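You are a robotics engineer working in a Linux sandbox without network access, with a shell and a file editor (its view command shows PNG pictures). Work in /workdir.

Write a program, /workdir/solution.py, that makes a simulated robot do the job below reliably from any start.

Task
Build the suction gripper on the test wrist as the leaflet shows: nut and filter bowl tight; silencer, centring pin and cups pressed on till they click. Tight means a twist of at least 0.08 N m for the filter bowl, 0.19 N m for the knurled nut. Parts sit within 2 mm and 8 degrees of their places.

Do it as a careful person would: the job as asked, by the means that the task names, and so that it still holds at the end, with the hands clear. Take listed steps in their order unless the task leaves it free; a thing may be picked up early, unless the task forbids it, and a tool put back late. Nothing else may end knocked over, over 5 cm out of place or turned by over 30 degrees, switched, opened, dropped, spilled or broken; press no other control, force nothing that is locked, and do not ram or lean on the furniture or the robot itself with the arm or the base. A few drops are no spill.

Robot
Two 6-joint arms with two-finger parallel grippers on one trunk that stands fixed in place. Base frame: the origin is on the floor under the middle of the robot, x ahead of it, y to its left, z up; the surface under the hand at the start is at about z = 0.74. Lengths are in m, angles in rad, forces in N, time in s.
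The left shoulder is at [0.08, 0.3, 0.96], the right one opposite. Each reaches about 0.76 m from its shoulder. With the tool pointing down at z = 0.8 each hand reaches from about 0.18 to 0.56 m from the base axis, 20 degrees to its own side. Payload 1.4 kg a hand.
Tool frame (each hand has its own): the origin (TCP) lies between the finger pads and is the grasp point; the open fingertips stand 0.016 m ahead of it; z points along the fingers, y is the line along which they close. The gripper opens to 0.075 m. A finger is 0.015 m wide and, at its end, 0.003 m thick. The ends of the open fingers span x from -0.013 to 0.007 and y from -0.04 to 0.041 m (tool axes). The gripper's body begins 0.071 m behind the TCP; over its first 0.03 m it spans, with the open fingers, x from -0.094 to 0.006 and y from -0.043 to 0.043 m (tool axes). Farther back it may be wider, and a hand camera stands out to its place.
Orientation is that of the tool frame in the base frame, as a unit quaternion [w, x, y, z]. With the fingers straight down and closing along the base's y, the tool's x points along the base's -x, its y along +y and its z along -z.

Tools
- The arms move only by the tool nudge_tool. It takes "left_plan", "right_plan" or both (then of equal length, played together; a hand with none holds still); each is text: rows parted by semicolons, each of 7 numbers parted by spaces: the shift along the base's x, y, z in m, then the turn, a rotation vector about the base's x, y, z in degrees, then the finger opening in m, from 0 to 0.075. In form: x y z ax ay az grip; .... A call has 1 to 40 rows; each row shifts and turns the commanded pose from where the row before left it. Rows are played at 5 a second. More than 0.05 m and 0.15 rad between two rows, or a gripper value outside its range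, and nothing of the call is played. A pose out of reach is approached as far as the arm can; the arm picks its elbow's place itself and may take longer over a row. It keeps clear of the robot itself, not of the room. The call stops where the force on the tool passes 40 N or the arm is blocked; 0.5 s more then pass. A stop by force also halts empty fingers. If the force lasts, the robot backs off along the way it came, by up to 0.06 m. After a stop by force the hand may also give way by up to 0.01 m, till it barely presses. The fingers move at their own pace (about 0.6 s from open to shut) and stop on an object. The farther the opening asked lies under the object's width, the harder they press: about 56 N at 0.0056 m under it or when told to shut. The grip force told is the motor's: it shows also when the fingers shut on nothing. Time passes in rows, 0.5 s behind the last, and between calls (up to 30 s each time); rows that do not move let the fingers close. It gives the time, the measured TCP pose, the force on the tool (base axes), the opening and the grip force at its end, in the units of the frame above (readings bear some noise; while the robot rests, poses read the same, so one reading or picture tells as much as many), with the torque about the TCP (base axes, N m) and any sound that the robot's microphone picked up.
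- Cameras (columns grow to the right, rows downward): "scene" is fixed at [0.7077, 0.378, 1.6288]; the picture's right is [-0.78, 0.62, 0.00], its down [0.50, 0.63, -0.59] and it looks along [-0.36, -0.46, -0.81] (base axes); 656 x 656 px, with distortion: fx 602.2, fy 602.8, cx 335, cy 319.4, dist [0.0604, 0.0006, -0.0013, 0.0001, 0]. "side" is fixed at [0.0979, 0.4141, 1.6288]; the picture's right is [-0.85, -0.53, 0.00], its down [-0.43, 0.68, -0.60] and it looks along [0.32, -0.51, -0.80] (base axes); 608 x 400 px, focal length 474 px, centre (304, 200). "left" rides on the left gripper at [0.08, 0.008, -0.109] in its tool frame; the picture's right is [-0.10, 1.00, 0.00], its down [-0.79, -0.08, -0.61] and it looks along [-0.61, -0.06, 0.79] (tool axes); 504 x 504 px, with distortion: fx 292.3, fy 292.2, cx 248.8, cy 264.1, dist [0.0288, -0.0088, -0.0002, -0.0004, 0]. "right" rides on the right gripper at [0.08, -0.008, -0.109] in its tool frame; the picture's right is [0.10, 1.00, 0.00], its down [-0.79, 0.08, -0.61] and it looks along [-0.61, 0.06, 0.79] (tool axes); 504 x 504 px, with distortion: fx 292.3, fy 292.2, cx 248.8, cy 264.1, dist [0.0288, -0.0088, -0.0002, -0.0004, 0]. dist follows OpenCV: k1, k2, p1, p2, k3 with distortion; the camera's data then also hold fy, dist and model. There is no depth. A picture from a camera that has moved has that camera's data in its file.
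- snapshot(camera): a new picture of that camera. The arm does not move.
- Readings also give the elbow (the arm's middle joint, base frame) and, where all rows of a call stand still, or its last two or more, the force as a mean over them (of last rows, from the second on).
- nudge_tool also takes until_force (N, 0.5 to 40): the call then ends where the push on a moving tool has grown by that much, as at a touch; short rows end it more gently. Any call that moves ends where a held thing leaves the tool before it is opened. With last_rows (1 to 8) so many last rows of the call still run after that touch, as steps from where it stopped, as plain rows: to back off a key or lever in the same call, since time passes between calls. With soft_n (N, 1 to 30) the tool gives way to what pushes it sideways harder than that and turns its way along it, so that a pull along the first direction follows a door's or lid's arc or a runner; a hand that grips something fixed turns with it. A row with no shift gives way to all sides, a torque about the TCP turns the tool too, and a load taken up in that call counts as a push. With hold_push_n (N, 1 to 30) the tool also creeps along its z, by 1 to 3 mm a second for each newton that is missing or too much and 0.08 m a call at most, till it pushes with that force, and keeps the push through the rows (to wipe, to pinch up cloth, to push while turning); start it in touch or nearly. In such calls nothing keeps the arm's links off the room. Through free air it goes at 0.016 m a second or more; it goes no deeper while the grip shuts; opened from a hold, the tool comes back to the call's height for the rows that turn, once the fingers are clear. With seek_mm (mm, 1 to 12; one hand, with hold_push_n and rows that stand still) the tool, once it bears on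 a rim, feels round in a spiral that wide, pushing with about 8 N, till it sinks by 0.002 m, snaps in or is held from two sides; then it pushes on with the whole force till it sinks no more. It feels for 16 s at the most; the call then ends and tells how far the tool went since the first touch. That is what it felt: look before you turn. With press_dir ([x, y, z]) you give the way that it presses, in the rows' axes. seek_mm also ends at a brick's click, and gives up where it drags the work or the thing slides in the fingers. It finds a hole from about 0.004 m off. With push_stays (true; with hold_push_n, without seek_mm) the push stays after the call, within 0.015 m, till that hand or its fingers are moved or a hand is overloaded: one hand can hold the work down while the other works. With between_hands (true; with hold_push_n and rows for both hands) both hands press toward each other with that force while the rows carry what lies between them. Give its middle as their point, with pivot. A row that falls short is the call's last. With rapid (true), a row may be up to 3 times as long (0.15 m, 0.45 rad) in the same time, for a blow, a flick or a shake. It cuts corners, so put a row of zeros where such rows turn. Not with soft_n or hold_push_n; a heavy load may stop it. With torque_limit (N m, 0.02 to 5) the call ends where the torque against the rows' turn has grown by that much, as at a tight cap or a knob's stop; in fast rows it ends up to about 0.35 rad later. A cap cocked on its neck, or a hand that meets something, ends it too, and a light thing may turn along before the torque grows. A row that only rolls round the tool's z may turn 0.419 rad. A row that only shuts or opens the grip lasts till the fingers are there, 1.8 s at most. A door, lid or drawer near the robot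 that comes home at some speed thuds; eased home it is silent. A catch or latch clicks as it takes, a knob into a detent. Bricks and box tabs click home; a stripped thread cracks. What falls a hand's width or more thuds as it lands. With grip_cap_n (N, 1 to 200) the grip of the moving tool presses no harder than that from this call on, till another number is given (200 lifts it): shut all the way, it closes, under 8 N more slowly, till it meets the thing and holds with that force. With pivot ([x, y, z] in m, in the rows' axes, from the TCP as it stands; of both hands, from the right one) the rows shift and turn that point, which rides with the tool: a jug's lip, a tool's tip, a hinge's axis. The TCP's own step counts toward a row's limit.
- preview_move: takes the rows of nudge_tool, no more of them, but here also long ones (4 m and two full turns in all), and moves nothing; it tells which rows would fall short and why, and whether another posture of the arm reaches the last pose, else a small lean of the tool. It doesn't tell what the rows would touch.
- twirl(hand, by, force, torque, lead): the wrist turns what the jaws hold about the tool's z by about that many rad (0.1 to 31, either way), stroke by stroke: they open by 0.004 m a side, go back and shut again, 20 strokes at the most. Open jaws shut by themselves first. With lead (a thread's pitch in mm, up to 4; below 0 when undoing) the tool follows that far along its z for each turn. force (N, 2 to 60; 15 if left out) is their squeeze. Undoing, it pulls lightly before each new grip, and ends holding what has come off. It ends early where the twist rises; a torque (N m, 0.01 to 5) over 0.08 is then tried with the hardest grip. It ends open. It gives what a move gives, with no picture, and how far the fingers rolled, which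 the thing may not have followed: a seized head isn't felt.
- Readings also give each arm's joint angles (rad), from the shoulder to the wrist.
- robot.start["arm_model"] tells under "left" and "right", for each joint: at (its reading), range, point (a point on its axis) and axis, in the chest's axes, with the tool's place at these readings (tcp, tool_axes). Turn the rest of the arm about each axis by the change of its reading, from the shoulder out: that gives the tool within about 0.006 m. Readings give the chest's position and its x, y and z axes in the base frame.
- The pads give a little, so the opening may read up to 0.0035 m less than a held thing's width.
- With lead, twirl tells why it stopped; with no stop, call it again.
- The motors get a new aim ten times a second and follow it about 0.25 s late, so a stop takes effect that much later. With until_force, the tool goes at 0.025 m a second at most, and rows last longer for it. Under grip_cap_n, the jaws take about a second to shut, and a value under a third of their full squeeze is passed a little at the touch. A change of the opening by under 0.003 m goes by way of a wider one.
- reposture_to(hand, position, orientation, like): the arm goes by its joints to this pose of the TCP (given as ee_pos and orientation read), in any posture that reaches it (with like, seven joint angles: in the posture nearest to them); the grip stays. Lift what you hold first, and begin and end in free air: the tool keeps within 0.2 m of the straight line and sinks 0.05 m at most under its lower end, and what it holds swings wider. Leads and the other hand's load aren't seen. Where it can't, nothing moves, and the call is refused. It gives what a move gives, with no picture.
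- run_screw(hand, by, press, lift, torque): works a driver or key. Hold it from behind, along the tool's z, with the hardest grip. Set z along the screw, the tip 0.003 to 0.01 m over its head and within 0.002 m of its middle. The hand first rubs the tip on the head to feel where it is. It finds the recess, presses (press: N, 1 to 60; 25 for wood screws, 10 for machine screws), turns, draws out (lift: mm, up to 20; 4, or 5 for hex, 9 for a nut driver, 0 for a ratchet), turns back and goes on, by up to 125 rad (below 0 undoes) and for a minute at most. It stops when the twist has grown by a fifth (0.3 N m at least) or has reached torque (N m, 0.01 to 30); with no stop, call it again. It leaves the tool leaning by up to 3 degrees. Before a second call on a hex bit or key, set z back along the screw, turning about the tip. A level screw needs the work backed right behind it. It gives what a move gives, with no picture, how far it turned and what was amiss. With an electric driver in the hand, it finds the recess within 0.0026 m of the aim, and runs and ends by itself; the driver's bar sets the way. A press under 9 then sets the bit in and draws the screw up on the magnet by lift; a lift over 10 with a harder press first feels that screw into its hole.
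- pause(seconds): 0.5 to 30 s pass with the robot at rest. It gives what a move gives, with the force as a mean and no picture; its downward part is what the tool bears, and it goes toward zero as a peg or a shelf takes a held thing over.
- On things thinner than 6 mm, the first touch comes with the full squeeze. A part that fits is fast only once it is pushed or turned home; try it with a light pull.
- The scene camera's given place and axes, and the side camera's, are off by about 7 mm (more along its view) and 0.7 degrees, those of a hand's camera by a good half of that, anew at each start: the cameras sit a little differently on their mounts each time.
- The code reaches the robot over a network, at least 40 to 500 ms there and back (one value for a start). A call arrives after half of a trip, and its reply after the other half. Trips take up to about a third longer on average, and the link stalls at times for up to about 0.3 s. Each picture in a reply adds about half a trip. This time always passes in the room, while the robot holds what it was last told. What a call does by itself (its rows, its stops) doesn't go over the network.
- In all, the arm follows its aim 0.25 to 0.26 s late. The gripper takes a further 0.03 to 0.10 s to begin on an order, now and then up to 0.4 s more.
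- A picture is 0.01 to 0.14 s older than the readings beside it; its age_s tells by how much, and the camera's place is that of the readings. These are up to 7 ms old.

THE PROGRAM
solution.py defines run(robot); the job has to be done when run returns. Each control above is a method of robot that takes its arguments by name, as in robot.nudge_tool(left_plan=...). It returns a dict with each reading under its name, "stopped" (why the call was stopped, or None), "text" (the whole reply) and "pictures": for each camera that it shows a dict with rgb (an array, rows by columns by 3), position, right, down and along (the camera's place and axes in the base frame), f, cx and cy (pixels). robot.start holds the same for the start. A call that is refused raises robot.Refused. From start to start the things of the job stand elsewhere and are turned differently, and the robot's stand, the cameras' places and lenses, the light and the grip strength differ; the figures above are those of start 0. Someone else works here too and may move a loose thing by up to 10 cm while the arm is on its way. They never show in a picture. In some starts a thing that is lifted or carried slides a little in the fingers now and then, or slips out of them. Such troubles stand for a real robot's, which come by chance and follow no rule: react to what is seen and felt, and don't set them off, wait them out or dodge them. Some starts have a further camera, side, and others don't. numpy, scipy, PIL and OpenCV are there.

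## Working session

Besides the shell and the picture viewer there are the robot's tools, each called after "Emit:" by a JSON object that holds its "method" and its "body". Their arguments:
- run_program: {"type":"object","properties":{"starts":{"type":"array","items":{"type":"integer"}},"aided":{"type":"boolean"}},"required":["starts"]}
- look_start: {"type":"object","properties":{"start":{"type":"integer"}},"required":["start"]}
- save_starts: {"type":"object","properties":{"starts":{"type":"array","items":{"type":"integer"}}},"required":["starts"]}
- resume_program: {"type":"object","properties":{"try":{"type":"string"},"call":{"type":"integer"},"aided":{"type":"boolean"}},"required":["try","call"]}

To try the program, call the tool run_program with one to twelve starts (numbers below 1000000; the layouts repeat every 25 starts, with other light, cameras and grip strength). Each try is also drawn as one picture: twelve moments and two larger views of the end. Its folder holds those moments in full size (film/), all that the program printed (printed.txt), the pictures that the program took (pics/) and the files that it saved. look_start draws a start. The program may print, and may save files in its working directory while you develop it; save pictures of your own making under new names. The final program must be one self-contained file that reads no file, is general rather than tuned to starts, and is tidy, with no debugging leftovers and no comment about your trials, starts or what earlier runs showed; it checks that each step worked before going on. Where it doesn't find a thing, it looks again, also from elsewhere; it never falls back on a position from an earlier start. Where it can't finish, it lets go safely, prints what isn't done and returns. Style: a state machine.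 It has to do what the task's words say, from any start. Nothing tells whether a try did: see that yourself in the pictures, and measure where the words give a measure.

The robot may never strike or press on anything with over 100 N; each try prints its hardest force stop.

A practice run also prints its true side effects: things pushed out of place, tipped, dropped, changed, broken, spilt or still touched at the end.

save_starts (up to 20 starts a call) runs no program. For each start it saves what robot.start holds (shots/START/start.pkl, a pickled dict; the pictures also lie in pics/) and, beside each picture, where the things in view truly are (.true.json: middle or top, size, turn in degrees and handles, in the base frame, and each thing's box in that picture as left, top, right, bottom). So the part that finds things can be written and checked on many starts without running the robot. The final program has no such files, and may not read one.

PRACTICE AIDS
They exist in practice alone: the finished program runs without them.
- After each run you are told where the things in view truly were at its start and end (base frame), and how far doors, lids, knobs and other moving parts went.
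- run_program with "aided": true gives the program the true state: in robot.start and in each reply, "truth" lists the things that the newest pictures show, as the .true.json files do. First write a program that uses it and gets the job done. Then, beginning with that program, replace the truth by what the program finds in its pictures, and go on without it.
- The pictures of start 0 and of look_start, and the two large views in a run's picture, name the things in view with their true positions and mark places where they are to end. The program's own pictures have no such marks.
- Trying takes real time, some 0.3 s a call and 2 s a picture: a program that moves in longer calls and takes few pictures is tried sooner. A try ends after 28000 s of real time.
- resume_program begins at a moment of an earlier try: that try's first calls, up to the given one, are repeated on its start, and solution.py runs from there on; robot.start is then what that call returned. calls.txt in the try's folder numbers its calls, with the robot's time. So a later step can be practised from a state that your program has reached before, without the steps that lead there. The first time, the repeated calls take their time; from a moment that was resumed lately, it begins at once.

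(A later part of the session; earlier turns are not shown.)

```bash
cd /workdir && wc -l src/* && cat src/80_cell.py src/85_skills.py src/87_screw.py
```

```text
   12 src/00_head.py
   90 src/10_frames.py
  118 src/20_shape.py
  130 src/25_parts.py
  211 src/30_picture.py
  130 src/35_search.py
  100 src/40_kinematics.py
  177 src/50_world.py
  191 src/60_arm.py
  208 src/70_plan.py
   35 src/75_seats.py
  148 src/80_cell.py
  235 src/85_skills.py
   94 src/87_screw.py
 1879 total
# ---------------------------------------------------------------- seeing

GONE, SEEN, FOUND = 0.22, 0.36, 0.41
NEAR = 0.37
RACK_PLACE = (0.214, 0.02, 0)


class Cell:
    """The robot at its bench, and what its hand cameras tell of the things on it."""

    def __init__(self, robot):
        self.robot, self.world = robot, World()
        self.arms = [Arm(robot, self.world, side) for side in ("left", "right")]
        self.wrist, self.toppled, self.hints = None, set(), []
        for arm in self.arms:
            self.see_fingers(arm, Picture(robot.start["pictures"][arm.side]))

    def bodies(self, kind):
        return [body for body in self.world.things() if body.kind is kind]

    def loose(self, kind=None):
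        """The parts that stand or lie on the table, the surest first."""
        return sorted((body for body in self.world.things() if body.parent is self.world.table
                       and body.kind in ([kind] if kind else PARTS)), key=lambda body: -body.merit)

    def missing(self):
        return [kind for kind in PARTS if sum(body.hits > 0 for body in self.bodies(kind)) < kind.count]

    def forget(self, body):
        body.known = False
        self.hints.append(np.r_[body.pose[:2, 3], TABLE])

    def screens(self, arm, without=None):
        view = inverse(arm.camera.pose)
        return [(body.shape, view @ body.pose) for body in self.world.things() + [other.hand for other in self.arms]
                if body is not without]

    def see_fingers(self, arm, picture):
        fit = find(picture, [(arm.hand.shape, np.eye(4))], *self.world.expect(arm.hand, arm.camera),
                   self.screens(arm, arm.hand), widths=(4, 2.5, 1.5, 1))
        if fit.support > 0.6:
            self.world.learn(arm.hand, arm.camera, fit)

    def see(self, arm, picture, body, slip=None):
        """Fits a known body in the picture: True if it is there, False if not, None if the picture can't tell.

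        slip is the covariance of a step that it may or may not have made.
        """
        guess, covariance = self.world.expect(body, arm.camera)
        if picture.shows(apply(guess, body.shape.corners)).mean() < 0.1:
            return None
        model, screens = [(body.shape, np.eye(4))], self.screens(arm, body)
        fit = find(picture, model, guess, covariance, screens)
        if slip is not None:
            other = find(picture, model, guess, covariance + slip, screens, most=3)
            if other.support > max(fit.support + 0.06, SEEN) and other.count > 0.7 * fit.count:
                body.doubt(slip)
                fit = other
        body.fit = fit
        if fit.count < 30:
            return None
        if fit.support < SEEN or fit.weakest < GONE or fit.surprise > 30:
            return False
        self.world.learn(body, arm.camera, fit, trusted=body.kind is not RACK)
        return True

    def review(self, arm, picture, body):
        """Sees a landmark, and keeps count of whether a loose part is still where it was."""
        there = self.see(arm, picture, body)
        if there is None or body not in self.loose():
            return there
        if there:
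            body.hits, body.merit = min(body.hits + 1, 3), 0.7 * body.merit + 0.3 * body.fit.support
        elif np.linalg.norm(body.fit.pose[:3, 3]) < NEAR and body.fit.count > 70:
            body.hits -= 4 if body.fit.support < GONE else 1
            if body.hits < 0:
                self.forget(body)
        return there

    def look(self, arm, part=None, slip=None, also=(), search=False):
        """Takes a picture and fits the landmarks in it, then the part. Tells of the part as see does."""
        self.picture = picture = arm.picture()
        marks = [body for body in self.world.things() if body is not part and (
            body.parent is self.world.table or body.seat and body.kind.period or body in also or search and body.kind is RACK)]
        marks.sort(key=lambda body: (body.kind is not WRIST and body.hits == 0, -body.shape.size))
        self.seen = {body: self.review(arm, picture, body) for body in marks}
        if part:
            self.seen[part] = self.see(arm, picture, part, slip)
        if search:
            self.discover(arm) if self.wrist else self.discover_wrist(arm)
        return self.seen.get(part)

    def on_bench(self, x, y):
        """Whether a loose part may be there: beside the test wrist, and not behind the leaflet's foot."""
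        x, y = x - self.wrist.local[0, 3], y - self.wrist.local[1, 3]
        return (x > -0.32) & (x < np.where(np.abs(y - 0.015) < 0.2, 0.19, 0.25)) & (y > -0.38) & (y < 0.43)

    def search(self, arm, region, distance):
        view, rates = self.world.relation(self.world.table, arm.camera)
        return Search(self.picture, view, rates @ self.world.covariance @ rates.T, self.screens(arm), region, distance)

    def discover_wrist(self, arm):
        """Searches the last picture for the test wrist. The rack is bolted down beside it."""
        search = self.search(arm, lambda x, y: (x > 0.25) & (x < 0.7), 0.55)
        for pose in search.propose(templates_of(WRIST)[0]):
            body = self.place(WRIST, pose, 30)
            fit = find(self.picture, [(body.shape, np.eye(4))], *self.world.expect(body, arm.camera), search.screens,
                       most=4, widths=(3, 2, 1.3, 1, 0.8))
            body.known = fit.weakest > FOUND and fit.count > 300
            if body.known:
                self.world.learn(body, arm.camera, fit, trusted=False)
                self.wrist = body
                Body(self.world, RACK, body, frame(RACK_PLACE), spread((6, 6, 0.2), (0.1, 0.1, 1)))
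                return

    def discover(self, arm):
        """Searches the last picture for what is missing, large things first, and for what looks like it."""
        missing = self.missing()
        if not missing:
            return
        search = self.search(arm, self.on_bench, NEAR)
        small = [kind for kind in PARTS if not kind.period and (kind in missing or kind.colour in ("white", "steel"))]
        for kinds in ([kind for kind in missing if kind.period], small):
            finds = [Find(search, template, pose) for kind in kinds
                     for template in templates_of(kind)[:None if kind in self.toppled and kind in missing else 1]
                     for pose in search.propose(template)]
            for found in sorted(finds, key=lambda found: -found.merit):
                if found.merit > FOUND and (found.cover & search.free).sum() > 0.4 * found.cover.sum():
                    body = self.place(found.kind, found.pose, 30)
                    fit = Fit(self.picture, [(body.shape, np.eye(4))], *self.world.expect(body, arm.camera),
                              search.screens, found.fitted, (1.3, 0.9))
                    self.world.learn(body, arm.camera, fit, trusted=False)
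                    body.merit, search.free = found.merit, search.free & ~found.cover

    def place(self, kind, pose, doubt, body=None):
        """A body at a pose on the table, within doubt (mm). Beside a fixture it may rest on that."""
        spares = [node for node in self.world.nodes if isinstance(node, Body) and not node.known]
        body = body or (spares[0] if spares else Body(self.world, kind, None, pose, np.zeros((6, 6))))
        beside = kind not in FIXTURES and any(
            other.shape.distance(apply(inverse(other.pose) @ self.world.table.pose @ pose, kind.shape.corners)).min() < 0.004
            for other in self.world.things() if other.kind in FIXTURES)
        lying = abs(pose[2, 2]) < 0.99
        tilt = 12 if lying and beside else 5 if lying else 0.15
        errors = spread((doubt, doubt, 3 if beside else 1 if lying else 0.2), (tilt, tilt, 1.5 + doubt / 4))
        body.kind, body.seat = kind, None
        body.put(self.world.table, pose, about(kind.shape.middle * UP, in_own_axes(pose, errors)))
        body.hits = int(doubt < 10)
        return body
# ---------------------------------------------------------------- handling

SLID = spread((1.5, 1.5, 2.5), (3, 3, 2))
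SEATED = spread((0.25, 0.25, 0.3), (0.2, 0.2, 0.7))
GRASP_ERRORS = np.r_[1.8 * MM, 1.8 * MM, 1.3 * MM, 2.5 * DEG, 2.5 * DEG, 2.5 * DEG]
GATE_ERRORS = np.r_[0.55 * MM, 0.55 * MM, 2 * MM, 1.5 * DEG, 1.5 * DEG, 1.5 * DEG]
PECKS = np.array([(0, 0), (0, 0), (1, 0), (-1, 0), (0, 1), (0, -1), (1.8, 0), (-1.8, 0), (0.9, 1.5), (-0.9, -1.5)]) * MM
OVER_GATE = 3 * MM


class Lost(Trouble):
    """The part isn't where it was thought to be."""


class Bench(Cell):
    """The things that the hands can do."""

    def obstacles(self, *without):
        return Obstacles(self.world, self.wrist, without, self.unseen)

    def place_of(self, seat):
        """The body that carries the seat, and the seat's pose."""
        carrier = seat.base.part if seat.base else self.wrist
        return carrier, carrier.pose @ seat.local

    def unsettle(self):
        """The plates on the stud may have turned within their play."""
        for body in self.world.things():
            if body.seat and body.kind.period:
                body.doubt(spread((0.1, 0.1, 0), (0, 0, 0.7)))

    def travel(self, arm, pose, opening=None, speed=1.0):
        if arm.hand.solve(pose)[1] < 0.02:
            raise Trouble("a place is out of reach")
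        self.travel_to(arm, arm.hand.joints_for(pose), opening, speed)

    def travel_to(self, arm, joints, opening=None, speed=1.0):
        shortfall, stations = find_way(arm, self.obstacles(), joints, max(arm.opening, opening or 0))
        if shortfall > 0.012:
            raise Trouble("there is no clear way")
        if stations:
            arm.follow(arm.legs(stations, speed), grips=opening)

    def park(self, arm):
        joints = np.array([0.35 if arm.side == "right" else -0.35, -0.1, 1.95, 0.9, np.pi / 2, 0])
        if np.abs(arm.joints - joints).max() > 0.1:
            self.travel_to(arm, joints)

    def alone(self, arm):
        for other in self.arms:
            if other is not arm:
                self.park(other)

    def go_to_view(self, point, distance, turn=0.0):
        """Brings a hand camera to bear on the point. Tells which arm, if any can."""
        for further in (0, 0.04, 0.08):
            arm, pose = best_view(self.arms, self.obstacles(), point, distance + further, turn)
            if arm:
                self.alone(arm)
                self.travel(arm, pose, 0.0 if not arm.load else None)
                return arm

    def take(self, arm, part, grasp):
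        opening = min(WIDE_OPEN, part.kind.width + 2 * FINGER_GAP)
        self.travel(arm, shifted(part.pose @ grasp, UP * HOVER), opening)
        if not self.look(arm, part, MOVED):
            raise Lost(f"the {part.kind.name} isn't where it was")
        arm.follow(arm.line(shifted(part.pose @ grasp, UP * 0.014)))
        self.look(arm, part)
        arm.follow(arm.line(part.pose @ grasp, 0.004))
        arm.trim(part.pose @ grasp, PAD, GRASP_ERRORS, 3)
        self.look(arm, part)
        self.grip(arm, part)
        self.withdraw(arm)
        self.check_load(arm)

    def grip(self, arm, part):
        """Shuts the fingers, which centres the part between them and squares it to their pads."""
        arm.relax(0.0)
        if not -5 * MM < arm.opening - part.kind.width < 3 * MM:
            raise Lost(f"the fingers missed the {part.kind.name}")
        part.hand_over(arm.hand, np.zeros((6, 6)))
        turn = np.kron(np.eye(2), part.local[:3, :3])
        part.doubt(turn.T @ spread((0.3, 2, 0.3), (1.5, 0.5, 1.5)) @ turn)
        across, own = part.local[1, :3], self.world.own(part)
        middle = UP * part.kind.heights[0]
        rates = [np.r_[across, np.cross(middle, across)] @ own, np.r_[0, 0, 0, np.cross(UP, across)] @ own]
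        self.world.measure(np.array(rates), -np.array([apply(part.local, middle)[1], across[2]]),
                           np.diag([0.4 * MM, 0.6 * DEG]) ** 2)
        arm.load = part

    def check_load(self, arm, also=()):
        part = arm.load
        part.doubt(spread(0.3, 0.6) if arm.touching else spread(0.1, 0.15))
        if arm.opening < part.kind.width - 5 * MM:
            raise Lost(f"the {part.kind.name} has left the fingers")
        return self.look(arm, part, SLID, also)

    def let_go(self, arm, parent):
        part = arm.load
        arm.relax()
        part.hand_over(parent, spread(1, 2))
        arm.set_grip(min(WIDE_OPEN, part.kind.width + 2 * RELEASE_GAP))
        arm.load = None
        self.withdraw(arm)

    def withdraw(self, arm, length=0.03):
        """Takes the hand straight up, or where it can't reach that, back along its fingers."""
        pose = shifted(arm.hand.pose, UP * length)
        if arm.hand.solve(pose)[1] < JOINT_ROOM:
            pose = arm.hand.pose @ frame(-UP * length)
        arm.follow(arm.line(pose, 0.007))

    def set_down(self, arm, goal):
        part = arm.load
        tool = lambda height: shifted(frame(np.r_[goal[:2, 3], self.world.table.pose[2, 3] + height], goal[:3, :3]),
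                                      0) @ inverse(part.local)
        self.travel(arm, tool(0.025))
        self.check_load(arm)
        arm.follow(arm.line(tool(0.006), 0.006))
        arm.follow(arm.line(tool(-0.004), 0.002), touching=True)
        self.check_load(arm)
        self.let_go(arm, self.world.table)
        part.put(self.world.table, frame(np.r_[part.local[:2, 3], 0], yaw=yaw_of(part.local)),
                 spread((2, 2, 0.2), (0.15, 0.15, 2)))
        if not self.look(arm, part, MOVED):
            raise Lost(f"the {part.kind.name} didn't stay standing")


class Insertion:
    """Takes a held part down into its seat."""

    def __init__(self, bench, arm, seat, goal):
        self.bench, self.arm, self.seat, self.part = bench, arm, seat, arm.load
        self.yaw = yaw_of(inverse(bench.place_of(seat)[1]) @ goal)

    @property
    def origin(self):
        """The seat's frame, taken down to the foot of the test wrist."""
        place = self.bench.place_of(self.seat)[1]
        return frame(place[:3, 3] - UP * self.seat.height, yaw=yaw_of(place) + self.yaw)

    @property
    def offset(self):
        return base_step(self.origin, self.part.pose)

    @property
    def point(self):
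        return self.part.local[:3, 3]

    def tool(self, height, shift=(0, 0), yaw=0.0):
        return shifted(self.origin @ frame(UP * height, yaw=yaw), np.r_[shift, 0]) @ inverse(self.part.local)

    def look(self):
        if self.arm.touching:
            self.bench.unsettle()
        return self.bench.check_load(self.arm, [self.seat.base.part] if self.seat.base else [])

    def run(self):
        self.bench.travel(self.arm, self.tool(self.seat.gates[0] + 0.016))
        self.look()
        self.enter(self.seat.gates[0])
        for gate in self.seat.gates[1:]:
            self.pass_gate(gate)

    def enter(self, gate):
        """Lines the part up in free air and lowers it by the shoulder alone, which keeps to a known arc."""
        arm = self.arm
        for peck in PECKS:
            arm.follow(arm.line(self.tool(gate + OVER_GATE + MM), 0.003))
            self.look()
            arc = arm.chain.rates(arm.joints, self.part.pose[:3, 3])[:3, 1]
            outward = unit(arm.hand.pose[:2, 0] * -1)
            shift = peck @ np.array([outward, outward[::-1] * (-1, 1)]) + arc[:2] / arc[2] * (OVER_GATE + MM)
            arm.trim(self.tool(gate + OVER_GATE, shift), self.point, GATE_ERRORS)
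            self.note("lined up")
            arm.inch(np.eye(6)[1] * (gate - 7 * MM - self.offset[2]) / arc[2], 5, touching=True)
            self.look()
            self.note("sunk")
            if self.offset[2] < gate - 2.5 * MM:
                return
            self.wiggle(5)
            self.look()
            self.note("wiggled")
            if self.offset[2] < gate - 2.5 * MM:
                return
            arm.follow(arm.line(self.tool(gate + 0.012), 0.005))
        raise Trouble(f"the {self.part.kind.name} doesn't go on")

    def wiggle(self, force, radius=0.025):
        """Bears down and circles with the wrist."""
        arm = self.arm
        rates = arm.chain.rates(arm.joints, self.part.pose[:3, 3])
        middle = arm.joints + arm.sag(arm.joints) + arm.friction.lead(np.eye(6)[1]) - force * rates[2] / STIFFNESS
        angles = np.arange(16) * np.pi / 4
        circle_ = np.zeros((16, 6))
        circle_[:, 3], circle_[:, 4] = radius * np.cos(angles), radius * np.sin(angles)
        arm.play([middle, *(middle + circle_), middle, middle], touching=True)

    def pass_gate(self, gate):
        """Goes on down a pin that already guides the part, to where its turn must match too."""
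        arm = self.arm
        for yaw in np.array([0, 0, 1.2, -1.2, 2.5, -2.5]) * DEG:
            arm.follow(arm.line(self.tool(gate + OVER_GATE, yaw=yaw), 0.005), touching=True)
            self.look()
            self.note("at gate")
            arm.follow(arm.line(self.tool(max(gate - 7 * MM, self.seat.height - 2 * MM), yaw=yaw), 0.002), force=2)
            self.look()
            self.note("through gate")
            if self.offset[2] < gate - 2.5 * MM:
                return
            self.wiggle(5)
            self.look()
            self.note("wiggled")
            if self.offset[2] < gate - 2.5 * MM:
                return
        raise Trouble(f"the {self.part.kind.name} doesn't go down")

    def sink(self):
        """Lowers the part till something carries it."""
        while self.offset[2] > self.seat.loose + 2 * MM:
            before = self.offset[2]
            self.arm.follow(self.arm.line(self.tool(max(before - 10 * MM, self.seat.loose - MM)), 0.003), force=1)
            self.look()
            self.note("lowered")
            if before - self.offset[2] < 4 * MM:
                break

    def push(self, force):
        self.arm.follow([self.arm.hand.joints_for(self.tool(self.offset[2] - 2 * MM))] * 4, force=force)
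        self.look()
        self.note(f"pushed {force}")

    def note(self, what):
        pass
# ---------------------------------------------------------------- screwing

TURN_GAP = 6 * MM
TURN_STEP = 10 * DEG


class Screwing:
    """Turns a part that sits on its thread, stroke by stroke. The hand goes round the part's own axis."""

    def __init__(self, bench, seat):
        self.bench, self.seat, self.part = bench, seat, seat.part
        self.opening = self.part.kind.width + 2 * TURN_GAP
        self.arm, self.grasp, self.sweep = self.longest_stroke(bench.arms)

    @property
    def left(self):
        """The thread's length that is still to go."""
        return self.part.local[2, 3] - self.seat.local[2, 3]

    @property
    def angle(self):
        """How far the hand stands clockwise from the start of its stroke."""
        return wrap(-yaw_of(self.arm.hand.pose @ inverse(self.grasp)) - self.sweep / 2) + self.sweep / 2

    def tool(self, angle):
        return frame(self.part.pose[:3, 3], yaw=-angle) @ self.grasp

    def longest_stroke(self, arms):
        """The arm and the first grasp with which the hand gets the farthest round the part, and that angle."""
        kind, obstacles, best = self.part.kind, self.bench.obstacles(self.part), (0,)
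        top, yaws = frame(self.part.pose[:3, 3]), np.arange(17, -18, -1) * TURN_STEP
        bottom = shifted(top, -UP * self.left)
        for arm, tilt in itertools.product(arms, np.arange(0, 46, 5) * DEG):
            grasps = np.array([grasp_frame(kind, yaw, tilt, kind.heights[0]) for yaw in yaws])
            free = np.minimum(arm.hand.solve(top @ grasps)[1], arm.hand.solve(bottom @ grasps)[1]) > JOINT_ROOM + 0.03
            if free.sum() - 5 * tilt <= best[0]:
                continue
            free[free] = [cramp(obstacles, kind, pose, TURN_GAP) < 1.2 for pose in bottom @ grasps[free]]
            for run in np.split(np.arange(len(yaws)), np.flatnonzero(np.diff(free)) + 1):
                if free[run[0]] and len(run) > 3 and len(run) - 5 * tilt > best[0]:
                    best = (len(run) - 5 * tilt, arm, grasps[run[0]], (len(run) - 1) * TURN_STEP)
        if not best[0]:
            raise Trouble(f"no hand has room to turn the {kind.name}")
        return best[1:]

    def arc(self, angle, pace):
        """Rows of joints that take the hand round to the angle, by about pace a row."""
        hand, start = self.arm.hand, self.angle
        shares = eased(int(abs(angle - start) / pace) + 2)
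        poses = np.array([self.tool(start + share * (angle - start)) for share in shares])
        joints = hand.solve(poses)[0]
        first, last = self.arm.joints - hand.solve(self.tool(start))[0], hand.joints_for(poses[-1]) - joints[-1]
        return list(joints + np.outer((1 - shares) ** 3, first) + np.outer(shares, last))

    def approach(self):
        arm = self.arm
        self.bench.alone(arm)
        self.bench.travel(arm, shifted(self.tool(self.sweep / 2), UP * 0.03), self.opening)
        self.bench.look(arm, self.part)
        arm.follow(arm.line(self.tool(self.sweep / 2), 0.006))

    def take_hold(self, angle, squeeze=200):
        arm = self.arm
        arm.follow(self.arc(angle, 9 * DEG))
        self.bench.look(arm, self.part)
        arm.trim(self.tool(angle), PAD, 1.5 * GRASP_ERRORS, 2)
        arm.relax()
        arm.set_grip(0.0, grip_cap_n=squeeze)

    def release(self):
        self.arm.relax()
        self.arm.set_grip(self.opening, grip_cap_n=200)
        self.bench.unsettle()

    def turn(self, angle, pace, force=1.0, **options):
        """Turns on to the angle; False if the twist ended that early."""
        start = self.angle
        try:
            self.arm.follow(self.arc(angle, pace), force=force, **options)
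        except Stopped:
            return False
        finally:
            advance = (self.angle - start) / (2 * np.pi) * self.seat.lead
            self.part.local = shifted(self.part.local, -UP * np.clip(advance, 0, max(self.left, 0)))
            self.part.doubt(spread((0, 0, 0.25 * advance / MM), 0))
            self.note("turned")
        return True

    def leave(self):
        self.arm.follow(self.arc(self.sweep / 2, 9 * DEG))
        self.bench.withdraw(self.arm)

    def note(self, what):
        pass
```

```bash
cd /workdir && cat src/50_world.py src/60_arm.py src/75_seats.py
```

```text
# ---------------------------------------------------------------- the world model

FIT_FLOOR = spread(0.12, 0.15)
SIZE_ERROR = 0.001


class World:
    """One Kalman filter over the errors of both arms, of their cameras and of every known thing's pose."""

    def __init__(self):
        self.covariance = np.zeros((0, 0))
        self.nodes = []
        self.table = Body(self, None, None, frame(UP * TABLE), spread((0, 0, 2), 0))

    def join(self, node, covariance):
        node.states = slice(len(self.covariance), len(self.covariance) + len(covariance))
        self.covariance = block_diag(self.covariance, covariance)
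        self.nodes.append(node)

    def things(self):
        return [node for node in self.nodes if getattr(node, "kind", None) and node.known]

    def relation(self, body, viewer):
        """The body's pose as seen from the viewer, and how the filter's states move it."""
        pose = body.pose
        return inverse(viewer.pose) @ pose, adjoint(inverse(pose)) @ (body.rates() - viewer.rates())

    def expect(self, body, viewer):
        """The body's pose in a camera, and the covariance with which a fit will scatter round it."""
        pose, rates = self.relation(body, viewer)
        middle = body.shape.middle
        ray = middle - inverse(pose)[:3, 3]
        depth = np.r_[ray * np.linalg.norm(ray) * SIZE_ERROR / body.shape.size, 0, 0, 0]
        return pose, rates @ self.covariance @ rates.T + FIT_FLOOR + np.outer(depth, depth)

    def learn(self, body, viewer, fit, trusted=True):
        """Takes in a fit that began from what expect gave. If it isn't trusted, it corrects that body alone."""
        pose, rates = self.relation(body, viewer)
        before = self.expect(body, viewer)[1]
        gain = self.covariance @ rates.T @ np.linalg.inv(before)
        spared = (1 - self.own(body).sum(0)) * (not trusted)
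        self.correct(gain @ step_between(pose, fit.pose) * (1 - spared),
                     gain @ (before - fit.covariance) @ gain.T * (1 - np.outer(spared, spared)))

    def measure(self, rates, miss, noise):
        """Takes in that some mix of the states is off by miss."""
        gain = self.covariance @ rates.T @ np.linalg.inv(rates @ self.covariance @ rates.T + noise)
        self.correct(gain @ miss, gain @ rates @ self.covariance)

    def correct(self, step, certainty):
        self.covariance = self.covariance - (certainty + certainty.T) / 2
        for node in self.nodes:
            node.correct(step[node.states])

    def transform(self, node, rates, noise):
        """Makes the node's errors a mix of the present states, plus fresh noise."""
        self.covariance[node.states] = rates @ self.covariance
        self.covariance[:, node.states] = self.covariance @ rates.T
        self.covariance[node.states, node.states] += noise

    def own(self, node):
        return np.eye(node.states.stop - node.states.start, len(self.covariance), node.states.start)


class Body:
    """A frame that rides on a parent: the table, a hand or the test wrist."""

    def __init__(self, world, kind, parent, local, covariance):
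        self.world, self.kind, self.parent, self.local = world, kind, parent, local
        self.known, self.hits, self.merit, self.seat = True, 0, 0.0, None
        world.join(self, covariance)

    @property
    def pose(self):
        return self.parent.pose @ self.local if self.parent else self.local

    @property
    def shape(self):
        standing = self.kind is RACK or self.parent is self.world.table and self.local[2, 2] > 0.99
        return self.kind.standing if standing else self.kind.shape

    def rates(self):
        rates = self.parent.rates() if self.parent else np.zeros((6, len(self.world.covariance)))
        rates[:, self.states] += adjoint(self.pose)
        return rates

    def correct(self, step):
        self.local = nudged(self.local, step)

    def hand_over(self, parent, noise):
        """From now on the body rides on another parent."""
        self.local, rates = self.world.relation(self, parent)
        self.parent = parent
        self.world.transform(self, rates, noise)

    def put(self, parent, local, covariance):
        """Forgets what was known of the body's pose."""
        self.parent, self.local, self.known = parent, local, True
        self.world.transform(self, 0 * self.world.own(self), covariance)

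    def doubt(self, noise):
        self.world.covariance[self.states, self.states] += noise


class Hand:
    """The true tool frame. The arm's stand is a little off, and each joint lies off its reading by an offset, a slack
    that changes as it moves, play that trails its last motion or follows the hand's weight, and sag."""

    SLACK = np.array([0.08, 0.08, 0.08, 0.07, 0.07, 0.08]) * DEG
    USUAL = np.array([[0, 0.35, 0.1, 0, 0, 0.5], [0] * 6, [-0.11, -0.02, -0.01, -0.07, -0.08, -0.09],
                      [0, 0, 0, 0.03, 0.16, 0], [0, 0.33, 0, 0.34, 0.6, 0]]) * DEG
    DOUBT = np.array([[0.8, 0.4, 0.6, 2.6, 2.1, 2.8], SLACK / DEG, [0.04, 0.03, 0.03, 0.04, 0.04, 0.05],
                      [0, 0, 0, 0.05, 0.05, 0], [0, 0.2, 0.15, 0.2, 0.25, 0]]) * DEG
    PLAY = 0.004

    def __init__(self, world, chain, joints):
        self.world, self.chain, self.joints = world, chain, TOOL_DOWN
        self.errors, self.play, self.shape = self.USUAL.copy(), np.zeros(6), None
        self.stand = Body(world, None, None, frame(chain.root, rotation((0, -0.85 * DEG, 0))),
                          spread((10, 2.5, 3), (0.2, 0.35, 0.01)))
        world.join(self, np.diag(self.DOUBT.ravel() ** 2))
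        self.correct(np.zeros(self.errors.size))
        tool = frame(self.pose[:3, 3])
        world.measure((adjoint(inverse(tool)) @ self.rates())[:3], chain.pose(TOOL_DOWN)[:3, 3] - tool[:3, 3],
                      np.eye(3) * (4 * MM) ** 2)
        self.move(joints)

    def causes(self, joints, play):
        pose, points, directions = self.chain.forward(joints)
        levers = -np.cross(directions, apply(pose, (-0.04, 0, -0.1)) - points)[:, 2]
        return np.array([np.ones(6), np.ones(6), play, np.tanh(levers / 0.01), levers / (1, 0.4, 0.3, 0.1, 0.1, 1)])

    def play_after(self, joints):
        return np.clip(self.play + 2 * (joints - self.joints) / self.PLAY, -1, 1)

    def bend(self, joints):
        """How far the joints will lie off their readings once they have gone straight to these."""
        return (self.causes(joints, self.play_after(joints)) * self.errors).sum(0)

    def poses_at(self, joints):
        """About where the tool is for each of many readings."""
        return self.askew @ self.chain.pose(joints + self.bent)

    def solve(self, poses):
        """About what readings belong to each of many tool poses, and the room that they leave."""
        return self.chain.solve(inverse(self.askew) @ poses, self.bent)

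    def joints_for(self, pose):
        exact = self.chain.solve(inverse(self.askew) @ pose)[0]
        return exact - self.bend(exact - self.bend(exact - self.bent))

    def move(self, joints):
        keep = np.ones(self.errors.shape)
        keep[1] = np.exp(-np.abs(joints - self.joints).sum() - 10 * np.minimum(np.abs(joints - self.joints), 0.01))
        noise = np.zeros(self.errors.shape)
        noise[1] = (1 - keep[1] ** 2) * self.SLACK ** 2
        self.world.transform(self, keep.reshape(-1, 1) * self.world.own(self), np.diag(noise.ravel()))
        self.play, self.joints, self.errors = self.play_after(joints), joints, self.errors * keep
        self.correct(np.zeros(self.errors.size))

    def strain(self, amount):
        """Forgets the slack: a load has bent the arm, or has let it go."""
        keep, noise = np.ones(self.errors.shape), np.zeros(self.errors.shape)
        keep[1], noise[1] = 0, (amount * self.SLACK) ** 2
        self.world.transform(self, keep.reshape(-1, 1) * self.world.own(self), np.diag(noise.ravel()))
        self.correct((self.errors * (keep - 1)).ravel())

    def rates(self):
        twists = adjoint(self.askew) @ self.chain.rates(self.joints + self.bent, np.zeros(3))
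        rates = self.stand.rates()
        rates[:, self.states] = np.hstack([twists * cause for cause in self.causes(self.joints, self.play)])
        return rates

    def correct(self, step):
        self.errors = self.errors + step.reshape(self.errors.shape)
        self.askew, self.bent = self.stand.pose @ frame(-self.chain.root), self.bend(self.joints)
        self.pose = self.poses_at(self.joints)
# ---------------------------------------------------------------- driving an arm

WIDE_OPEN = 0.075
STIFFNESS = np.array([80.0, 80.0, 80.0, 10.0, 10.0, 10.0])
JOINT_JUMP = 0.004


def read_pose(reply, side):
    w, x, y, z = reply[side + "_orientation"]
    return frame(reply[side + "_ee_pos"], Rotation.from_quat([x, y, z, w]).as_matrix())


def base_step(pose, other):
    """Shift and turn from one pose to the other, in base axes."""
    return np.r_[other[:3, 3] - pose[:3, 3], rotation_vector(other[:3, :3] @ pose[:3, :3].T)]


def eased(rows):
    even = np.arange(1, rows + 1) / rows
    return (1 - np.cos(np.pi * even)) * 0.35 + 0.3 * even


class Stopped(Trouble):
    """The robot ended a move early."""


class Friction:
    """For each joint, the middle and half the width of the band within which its aim doesn't move it."""

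    def __init__(self):
        self.band = np.c_[[0, -3, -3, 0, 0, 0], [7, 23, 14, 18, 13, 13]] * 0.001
        self.covariance = np.tile(np.diag([0.005, 0.004]) ** 2, (6, 1, 1))

    def lead(self, signs):
        return self.band[:, 0] + signs * self.band[:, 1]

    def drift(self, amount):
        self.covariance += amount * np.diag([0.003, 0.0015]) ** 2

    def learn(self, lags, signs):
        """Takes in the lags of the joints that have just come to rest in free air."""
        for joint in np.flatnonzero(signs * (np.abs(lags - self.lead(signs)) < 0.03)):
            rates, covariance = np.array([1, signs[joint]]), self.covariance[joint]
            gain = covariance @ rates / (rates @ covariance @ rates + 0.002 ** 2)
            self.band[joint] += gain * (lags[joint] - rates @ self.band[joint])
            covariance -= np.outer(gain, rates @ covariance)
        self.band[:, 1] = np.maximum(self.band[:, 1], 0.002)


class Arm:
    """Plays joint paths. The aim runs ahead of each moving joint by what its friction takes."""

    def __init__(self, robot, world, side):
        self.robot, self.side, self.chain = robot, side, Chain(robot.start, side)
        tool = read_pose(robot.start, side)
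        self.aim = self.chain.solve(tool)[0]
        self.hand = Hand(world, self.chain, self.aim)
        self.mount = inverse(tool) @ Picture(robot.start["pictures"][side]).pose
        self.camera = Body(world, None, self.hand, self.mount, spread((2, 2.2, 4.5), 0.25))
        self.friction = Friction()
        self.grip, self.load, self.touching, self.heard = WIDE_OPEN, None, False, ""
        self.read(robot.start)

    @property
    def joints(self):
        return self.hand.joints

    @property
    def lag(self):
        return self.aim - self.joints - self.sag(self.joints)

    def sag(self, joints):
        """How far the aim must lie off the joints to bear the load."""
        return self.chain.rates(joints)[2] / STIFFNESS * self.load.kind.weight if self.load else 0.0

    def read(self, reply):
        self.reply, self.opening = reply, reply[self.side + "_opening"]
        self.heard += " ".join(line for line in reply["text"].splitlines() if line.startswith("heard"))
        self.hand.shape = hand_shape(round(self.opening / MM, 1), camera=False)
        self.hand.move(self.chain.solve(read_pose(reply, self.side))[0])
        return reply

    def picture(self):
        picture = Picture(self.robot.snapshot(camera=self.side)["pictures"][self.side])
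        self.hand.move(self.chain.solve(picture.pose @ inverse(self.mount))[0])
        return picture

    def play(self, aims, grips=None, touching=False, **options):
        """Sends the aims as rows, in as many calls as it takes."""
        rows, last = [], self.aim
        for aim, grip in zip(aims, np.broadcast_to(self.grip if grips is None else grips, len(aims))):
            step = base_step(self.chain.pose(last), self.chain.pose(aim))
            parts = int(max(np.linalg.norm(step[:3]) / 0.048, np.linalg.norm(step[3:]) / 0.145)
                        / (3 if options.get("rapid") else 1)) + 1
            rows += [np.r_[step[:3] / parts, step[3:] / parts / DEG, grip]] * parts
            last, self.grip = aim, grip
        self.aim = last
        for first in range(0, len(rows), 40):
            plan = "; ".join(" ".join(f"{value:.7f}" for value in row) for row in rows[first:first + 40])
            reply = self.read(self.robot.nudge_tool(**{self.side + "_plan": plan}, **options))
            if reply["stopped"] or "out of reach" in reply["text"]:
                self.aim = self.joints
                self.friction.drift(4)
                self.hand.strain(3)
                raise Stopped(reply["stopped"] or f"the {self.side} arm fell short")
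        if touching or self.touching:
            self.hand.strain(3 if touching else 1)
        self.touching = touching
        return self.reply

    def leading(self, path):
        """The aims that make the joints follow a path of readings, and the way in which each last moves."""
        aims, last, signs = [], self.joints, np.zeros(6)
        rest = np.clip(self.lag, self.friction.lead(-1), self.friction.lead(1))
        for joints in path:
            signs = np.where(np.abs(joints - last) < 2e-5, signs, np.sign(joints - last))
            aims.append(joints + self.sag(joints) + np.where(signs, self.friction.lead(signs), rest))
            last = joints
        return np.array(aims), signs

    def follow(self, path, force=0.0, touching=False, **options):
        """Moves along a path. A downward force on the load grows evenly on the way."""
        start, (aims, signs) = self.joints, self.leading(path)
        if force:
            rates = self.chain.rates(self.joints, self.load.pose[:3, 3] if self.load else None)
            aims = aims - np.outer(np.linspace(0, force, len(aims) + 1)[1:], rates[2] / STIFFNESS)
        self.play(list(aims) + [aims[-1]], touching=touching or force > 0, **options)
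        self.friction.drift(min(np.abs(self.joints - start).sum(), 1) + 0.05)
        if not self.touching:
            ran = signs * (self.joints - np.vstack([start, path])[-7:][0]) > JOINT_JUMP
            self.friction.learn(self.lag, signs * ran)

    def legs(self, stations, speed=1.0):
        """Rows of joints that pass the stations, slowing at each."""
        path, last = [], self.joints
        for station in stations:
            poses = self.chain.pose(np.linspace(last, station, 5))
            steps = np.array([base_step(a, b) for a, b in zip(poses, poses[1:])])
            length = max(np.linalg.norm(steps[:, :3], axis=1).sum() / 0.032,
                         np.linalg.norm(steps[:, 3:], axis=1).sum() / 0.1, np.abs(station - last).max() / 0.13)
            path += list(last + eased(int(length / speed) + 2)[:, None] * (station - last))
            last = station
        return path

    def line(self, pose, pace=0.012):
        """Rows of joints that take the tool straight to the pose."""
        start = self.hand.pose
        step = base_step(start, pose)
        shares = eased(int(max(np.linalg.norm(step[:3]) / pace, np.linalg.norm(step[3:]) / (5 * pace))) + 2)
        poses = np.array([frame(start[:3, 3] + s * step[:3], rotation(s * step[3:]) @ start[:3, :3]) for s in shares])
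        joints, room = self.hand.solve(poses)
        if room[-1] < 0.01:
            raise Trouble("a place is out of reach")
        return list(joints + shares[:, None] * (self.hand.joints_for(pose) - joints[-1]))

    def inch(self, step, rows=3, **options):
        """Moves some joints by a small step and leaves the others alone."""
        signs = np.sign(step)
        edge = self.joints + self.sag(self.joints) + self.friction.lead(signs)
        edge = np.where(signs * (edge - self.aim) > 0, edge, self.aim)
        self.play([edge + step * min(k / rows, 1) for k in range(rows + 2)], **options)

    def miss(self, pose, point):
        """Shift of a point of the tool and turn that are still needed to reach the pose, in base axes."""
        return np.r_[apply(pose, point) - apply(self.hand.pose, point), base_step(self.hand.pose, pose)[3:]]

    def trim(self, pose, point, allowed, tries=4):
        """Brings a point of the tool to its place within the allowed errors, with as few joints as will do it."""
        for _ in range(tries):
            miss = self.miss(pose, point) / allowed
            if np.linalg.norm(miss) < 1:
                return True
            rates = self.chain.rates(self.joints, apply(self.hand.pose, point)) / allowed[:, None]
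            choices = []
            for used in list(itertools.product((0, 1), repeat=6))[1:]:
                step = np.linalg.lstsq(rates * used, miss, rcond=1e-6)[0] * used
                scatter = np.where(np.abs(step) < JOINT_JUMP, 0.6, 0.4) * JOINT_JUMP * used
                choices.append((((miss - rates @ step) ** 2).sum() + ((rates * scatter) ** 2).sum(), step))
            step = min(choices, key=lambda choice: choice[0])[1]
            self.inch(step - (self.hand.bend(self.joints + 2 * step) - self.hand.bent) * (step != 0))
        return np.linalg.norm(self.miss(pose, point) / allowed) < 1

    def relax(self, opening=None):
        """Takes all strain out of the arm, then moves the fingers."""
        aim = self.joints + self.friction.lead(0)
        self.play([self.aim + share * (aim - self.aim) for share in (0.5, 1, 1)])
        if opening is not None:
            self.set_grip(opening)

    def set_grip(self, opening, **options):
        self.play([self.aim], opening, touching=self.touching, **options)
# ---------------------------------------------------------------- the leaflet

STUD_TOP = 145


class Seat:
    """A part's place in the gripper, on the part of a base seat or on the test wrist.

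    Heights are in mm over the foot of the test wrist: the final one, the one at which the part comes to rest before it
    is screwed or pressed home, and the gates, where its underside meets a pin or a hole's rim on the way down.
    """

    def __init__(self, kind, height, gates, base=None, at=(0, 0), loose=None, lead=0.0, torque=0.0):
        self.kind, self.base, self.lead, self.torque = kind, base, lead * MM, torque
        self.height, self.loose, self.gates = height * MM, (loose or height) * MM, np.array(gates) * MM
        self.local = frame(np.r_[np.array(at) * MM, self.height - (base.height if base else 0)])
        self.clicks = bool(loose) and not torque
        self.part, self.done = None, False


def leaflet():
    """The seats in the order in which they are filled."""
    coupling = Seat(COUPLING, 55, [STUD_TOP, 62.7])
    ejector = Seat(EJECTOR, 67, [STUD_TOP, 74], coupling)
    element = Seat(ELEMENT, 94.5, [110.8], ejector, FILTER_PLACE)
    cartridge = Seat(CARTRIDGE, 75.3, [89], ejector, NOZZLE_PLACE)
    bowl = Seat(BOWL, 89, [114.5], ejector, FILTER_PLACE, loose=94, lead=1.5, torque=0.08)
    silencer = Seat(SILENCER, 89, [105], cartridge, loose=91)
    manifold = Seat(MANIFOLD, 89, [STUD_TOP, 96], ejector)
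    stems = [Seat(STEM, 91, [101], manifold, place) for place in STEM_PLACES]
    keeper = Seat(KEEPER, 104.4, [STUD_TOP, 126], manifold)
    nut = Seat(NUT, 112, [STUD_TOP], loose=120, lead=1.25, torque=0.19)
    cups = [Seat(CUP, 125.5, [135.5], stem, loose=126) for stem in stems]
    pin = Seat(PIN, 135, [STUD_TOP], loose=136)
    return [coupling, ejector, element, cartridge, bowl, silencer, manifold, *stems, keeper, nut, pin, *cups]
```

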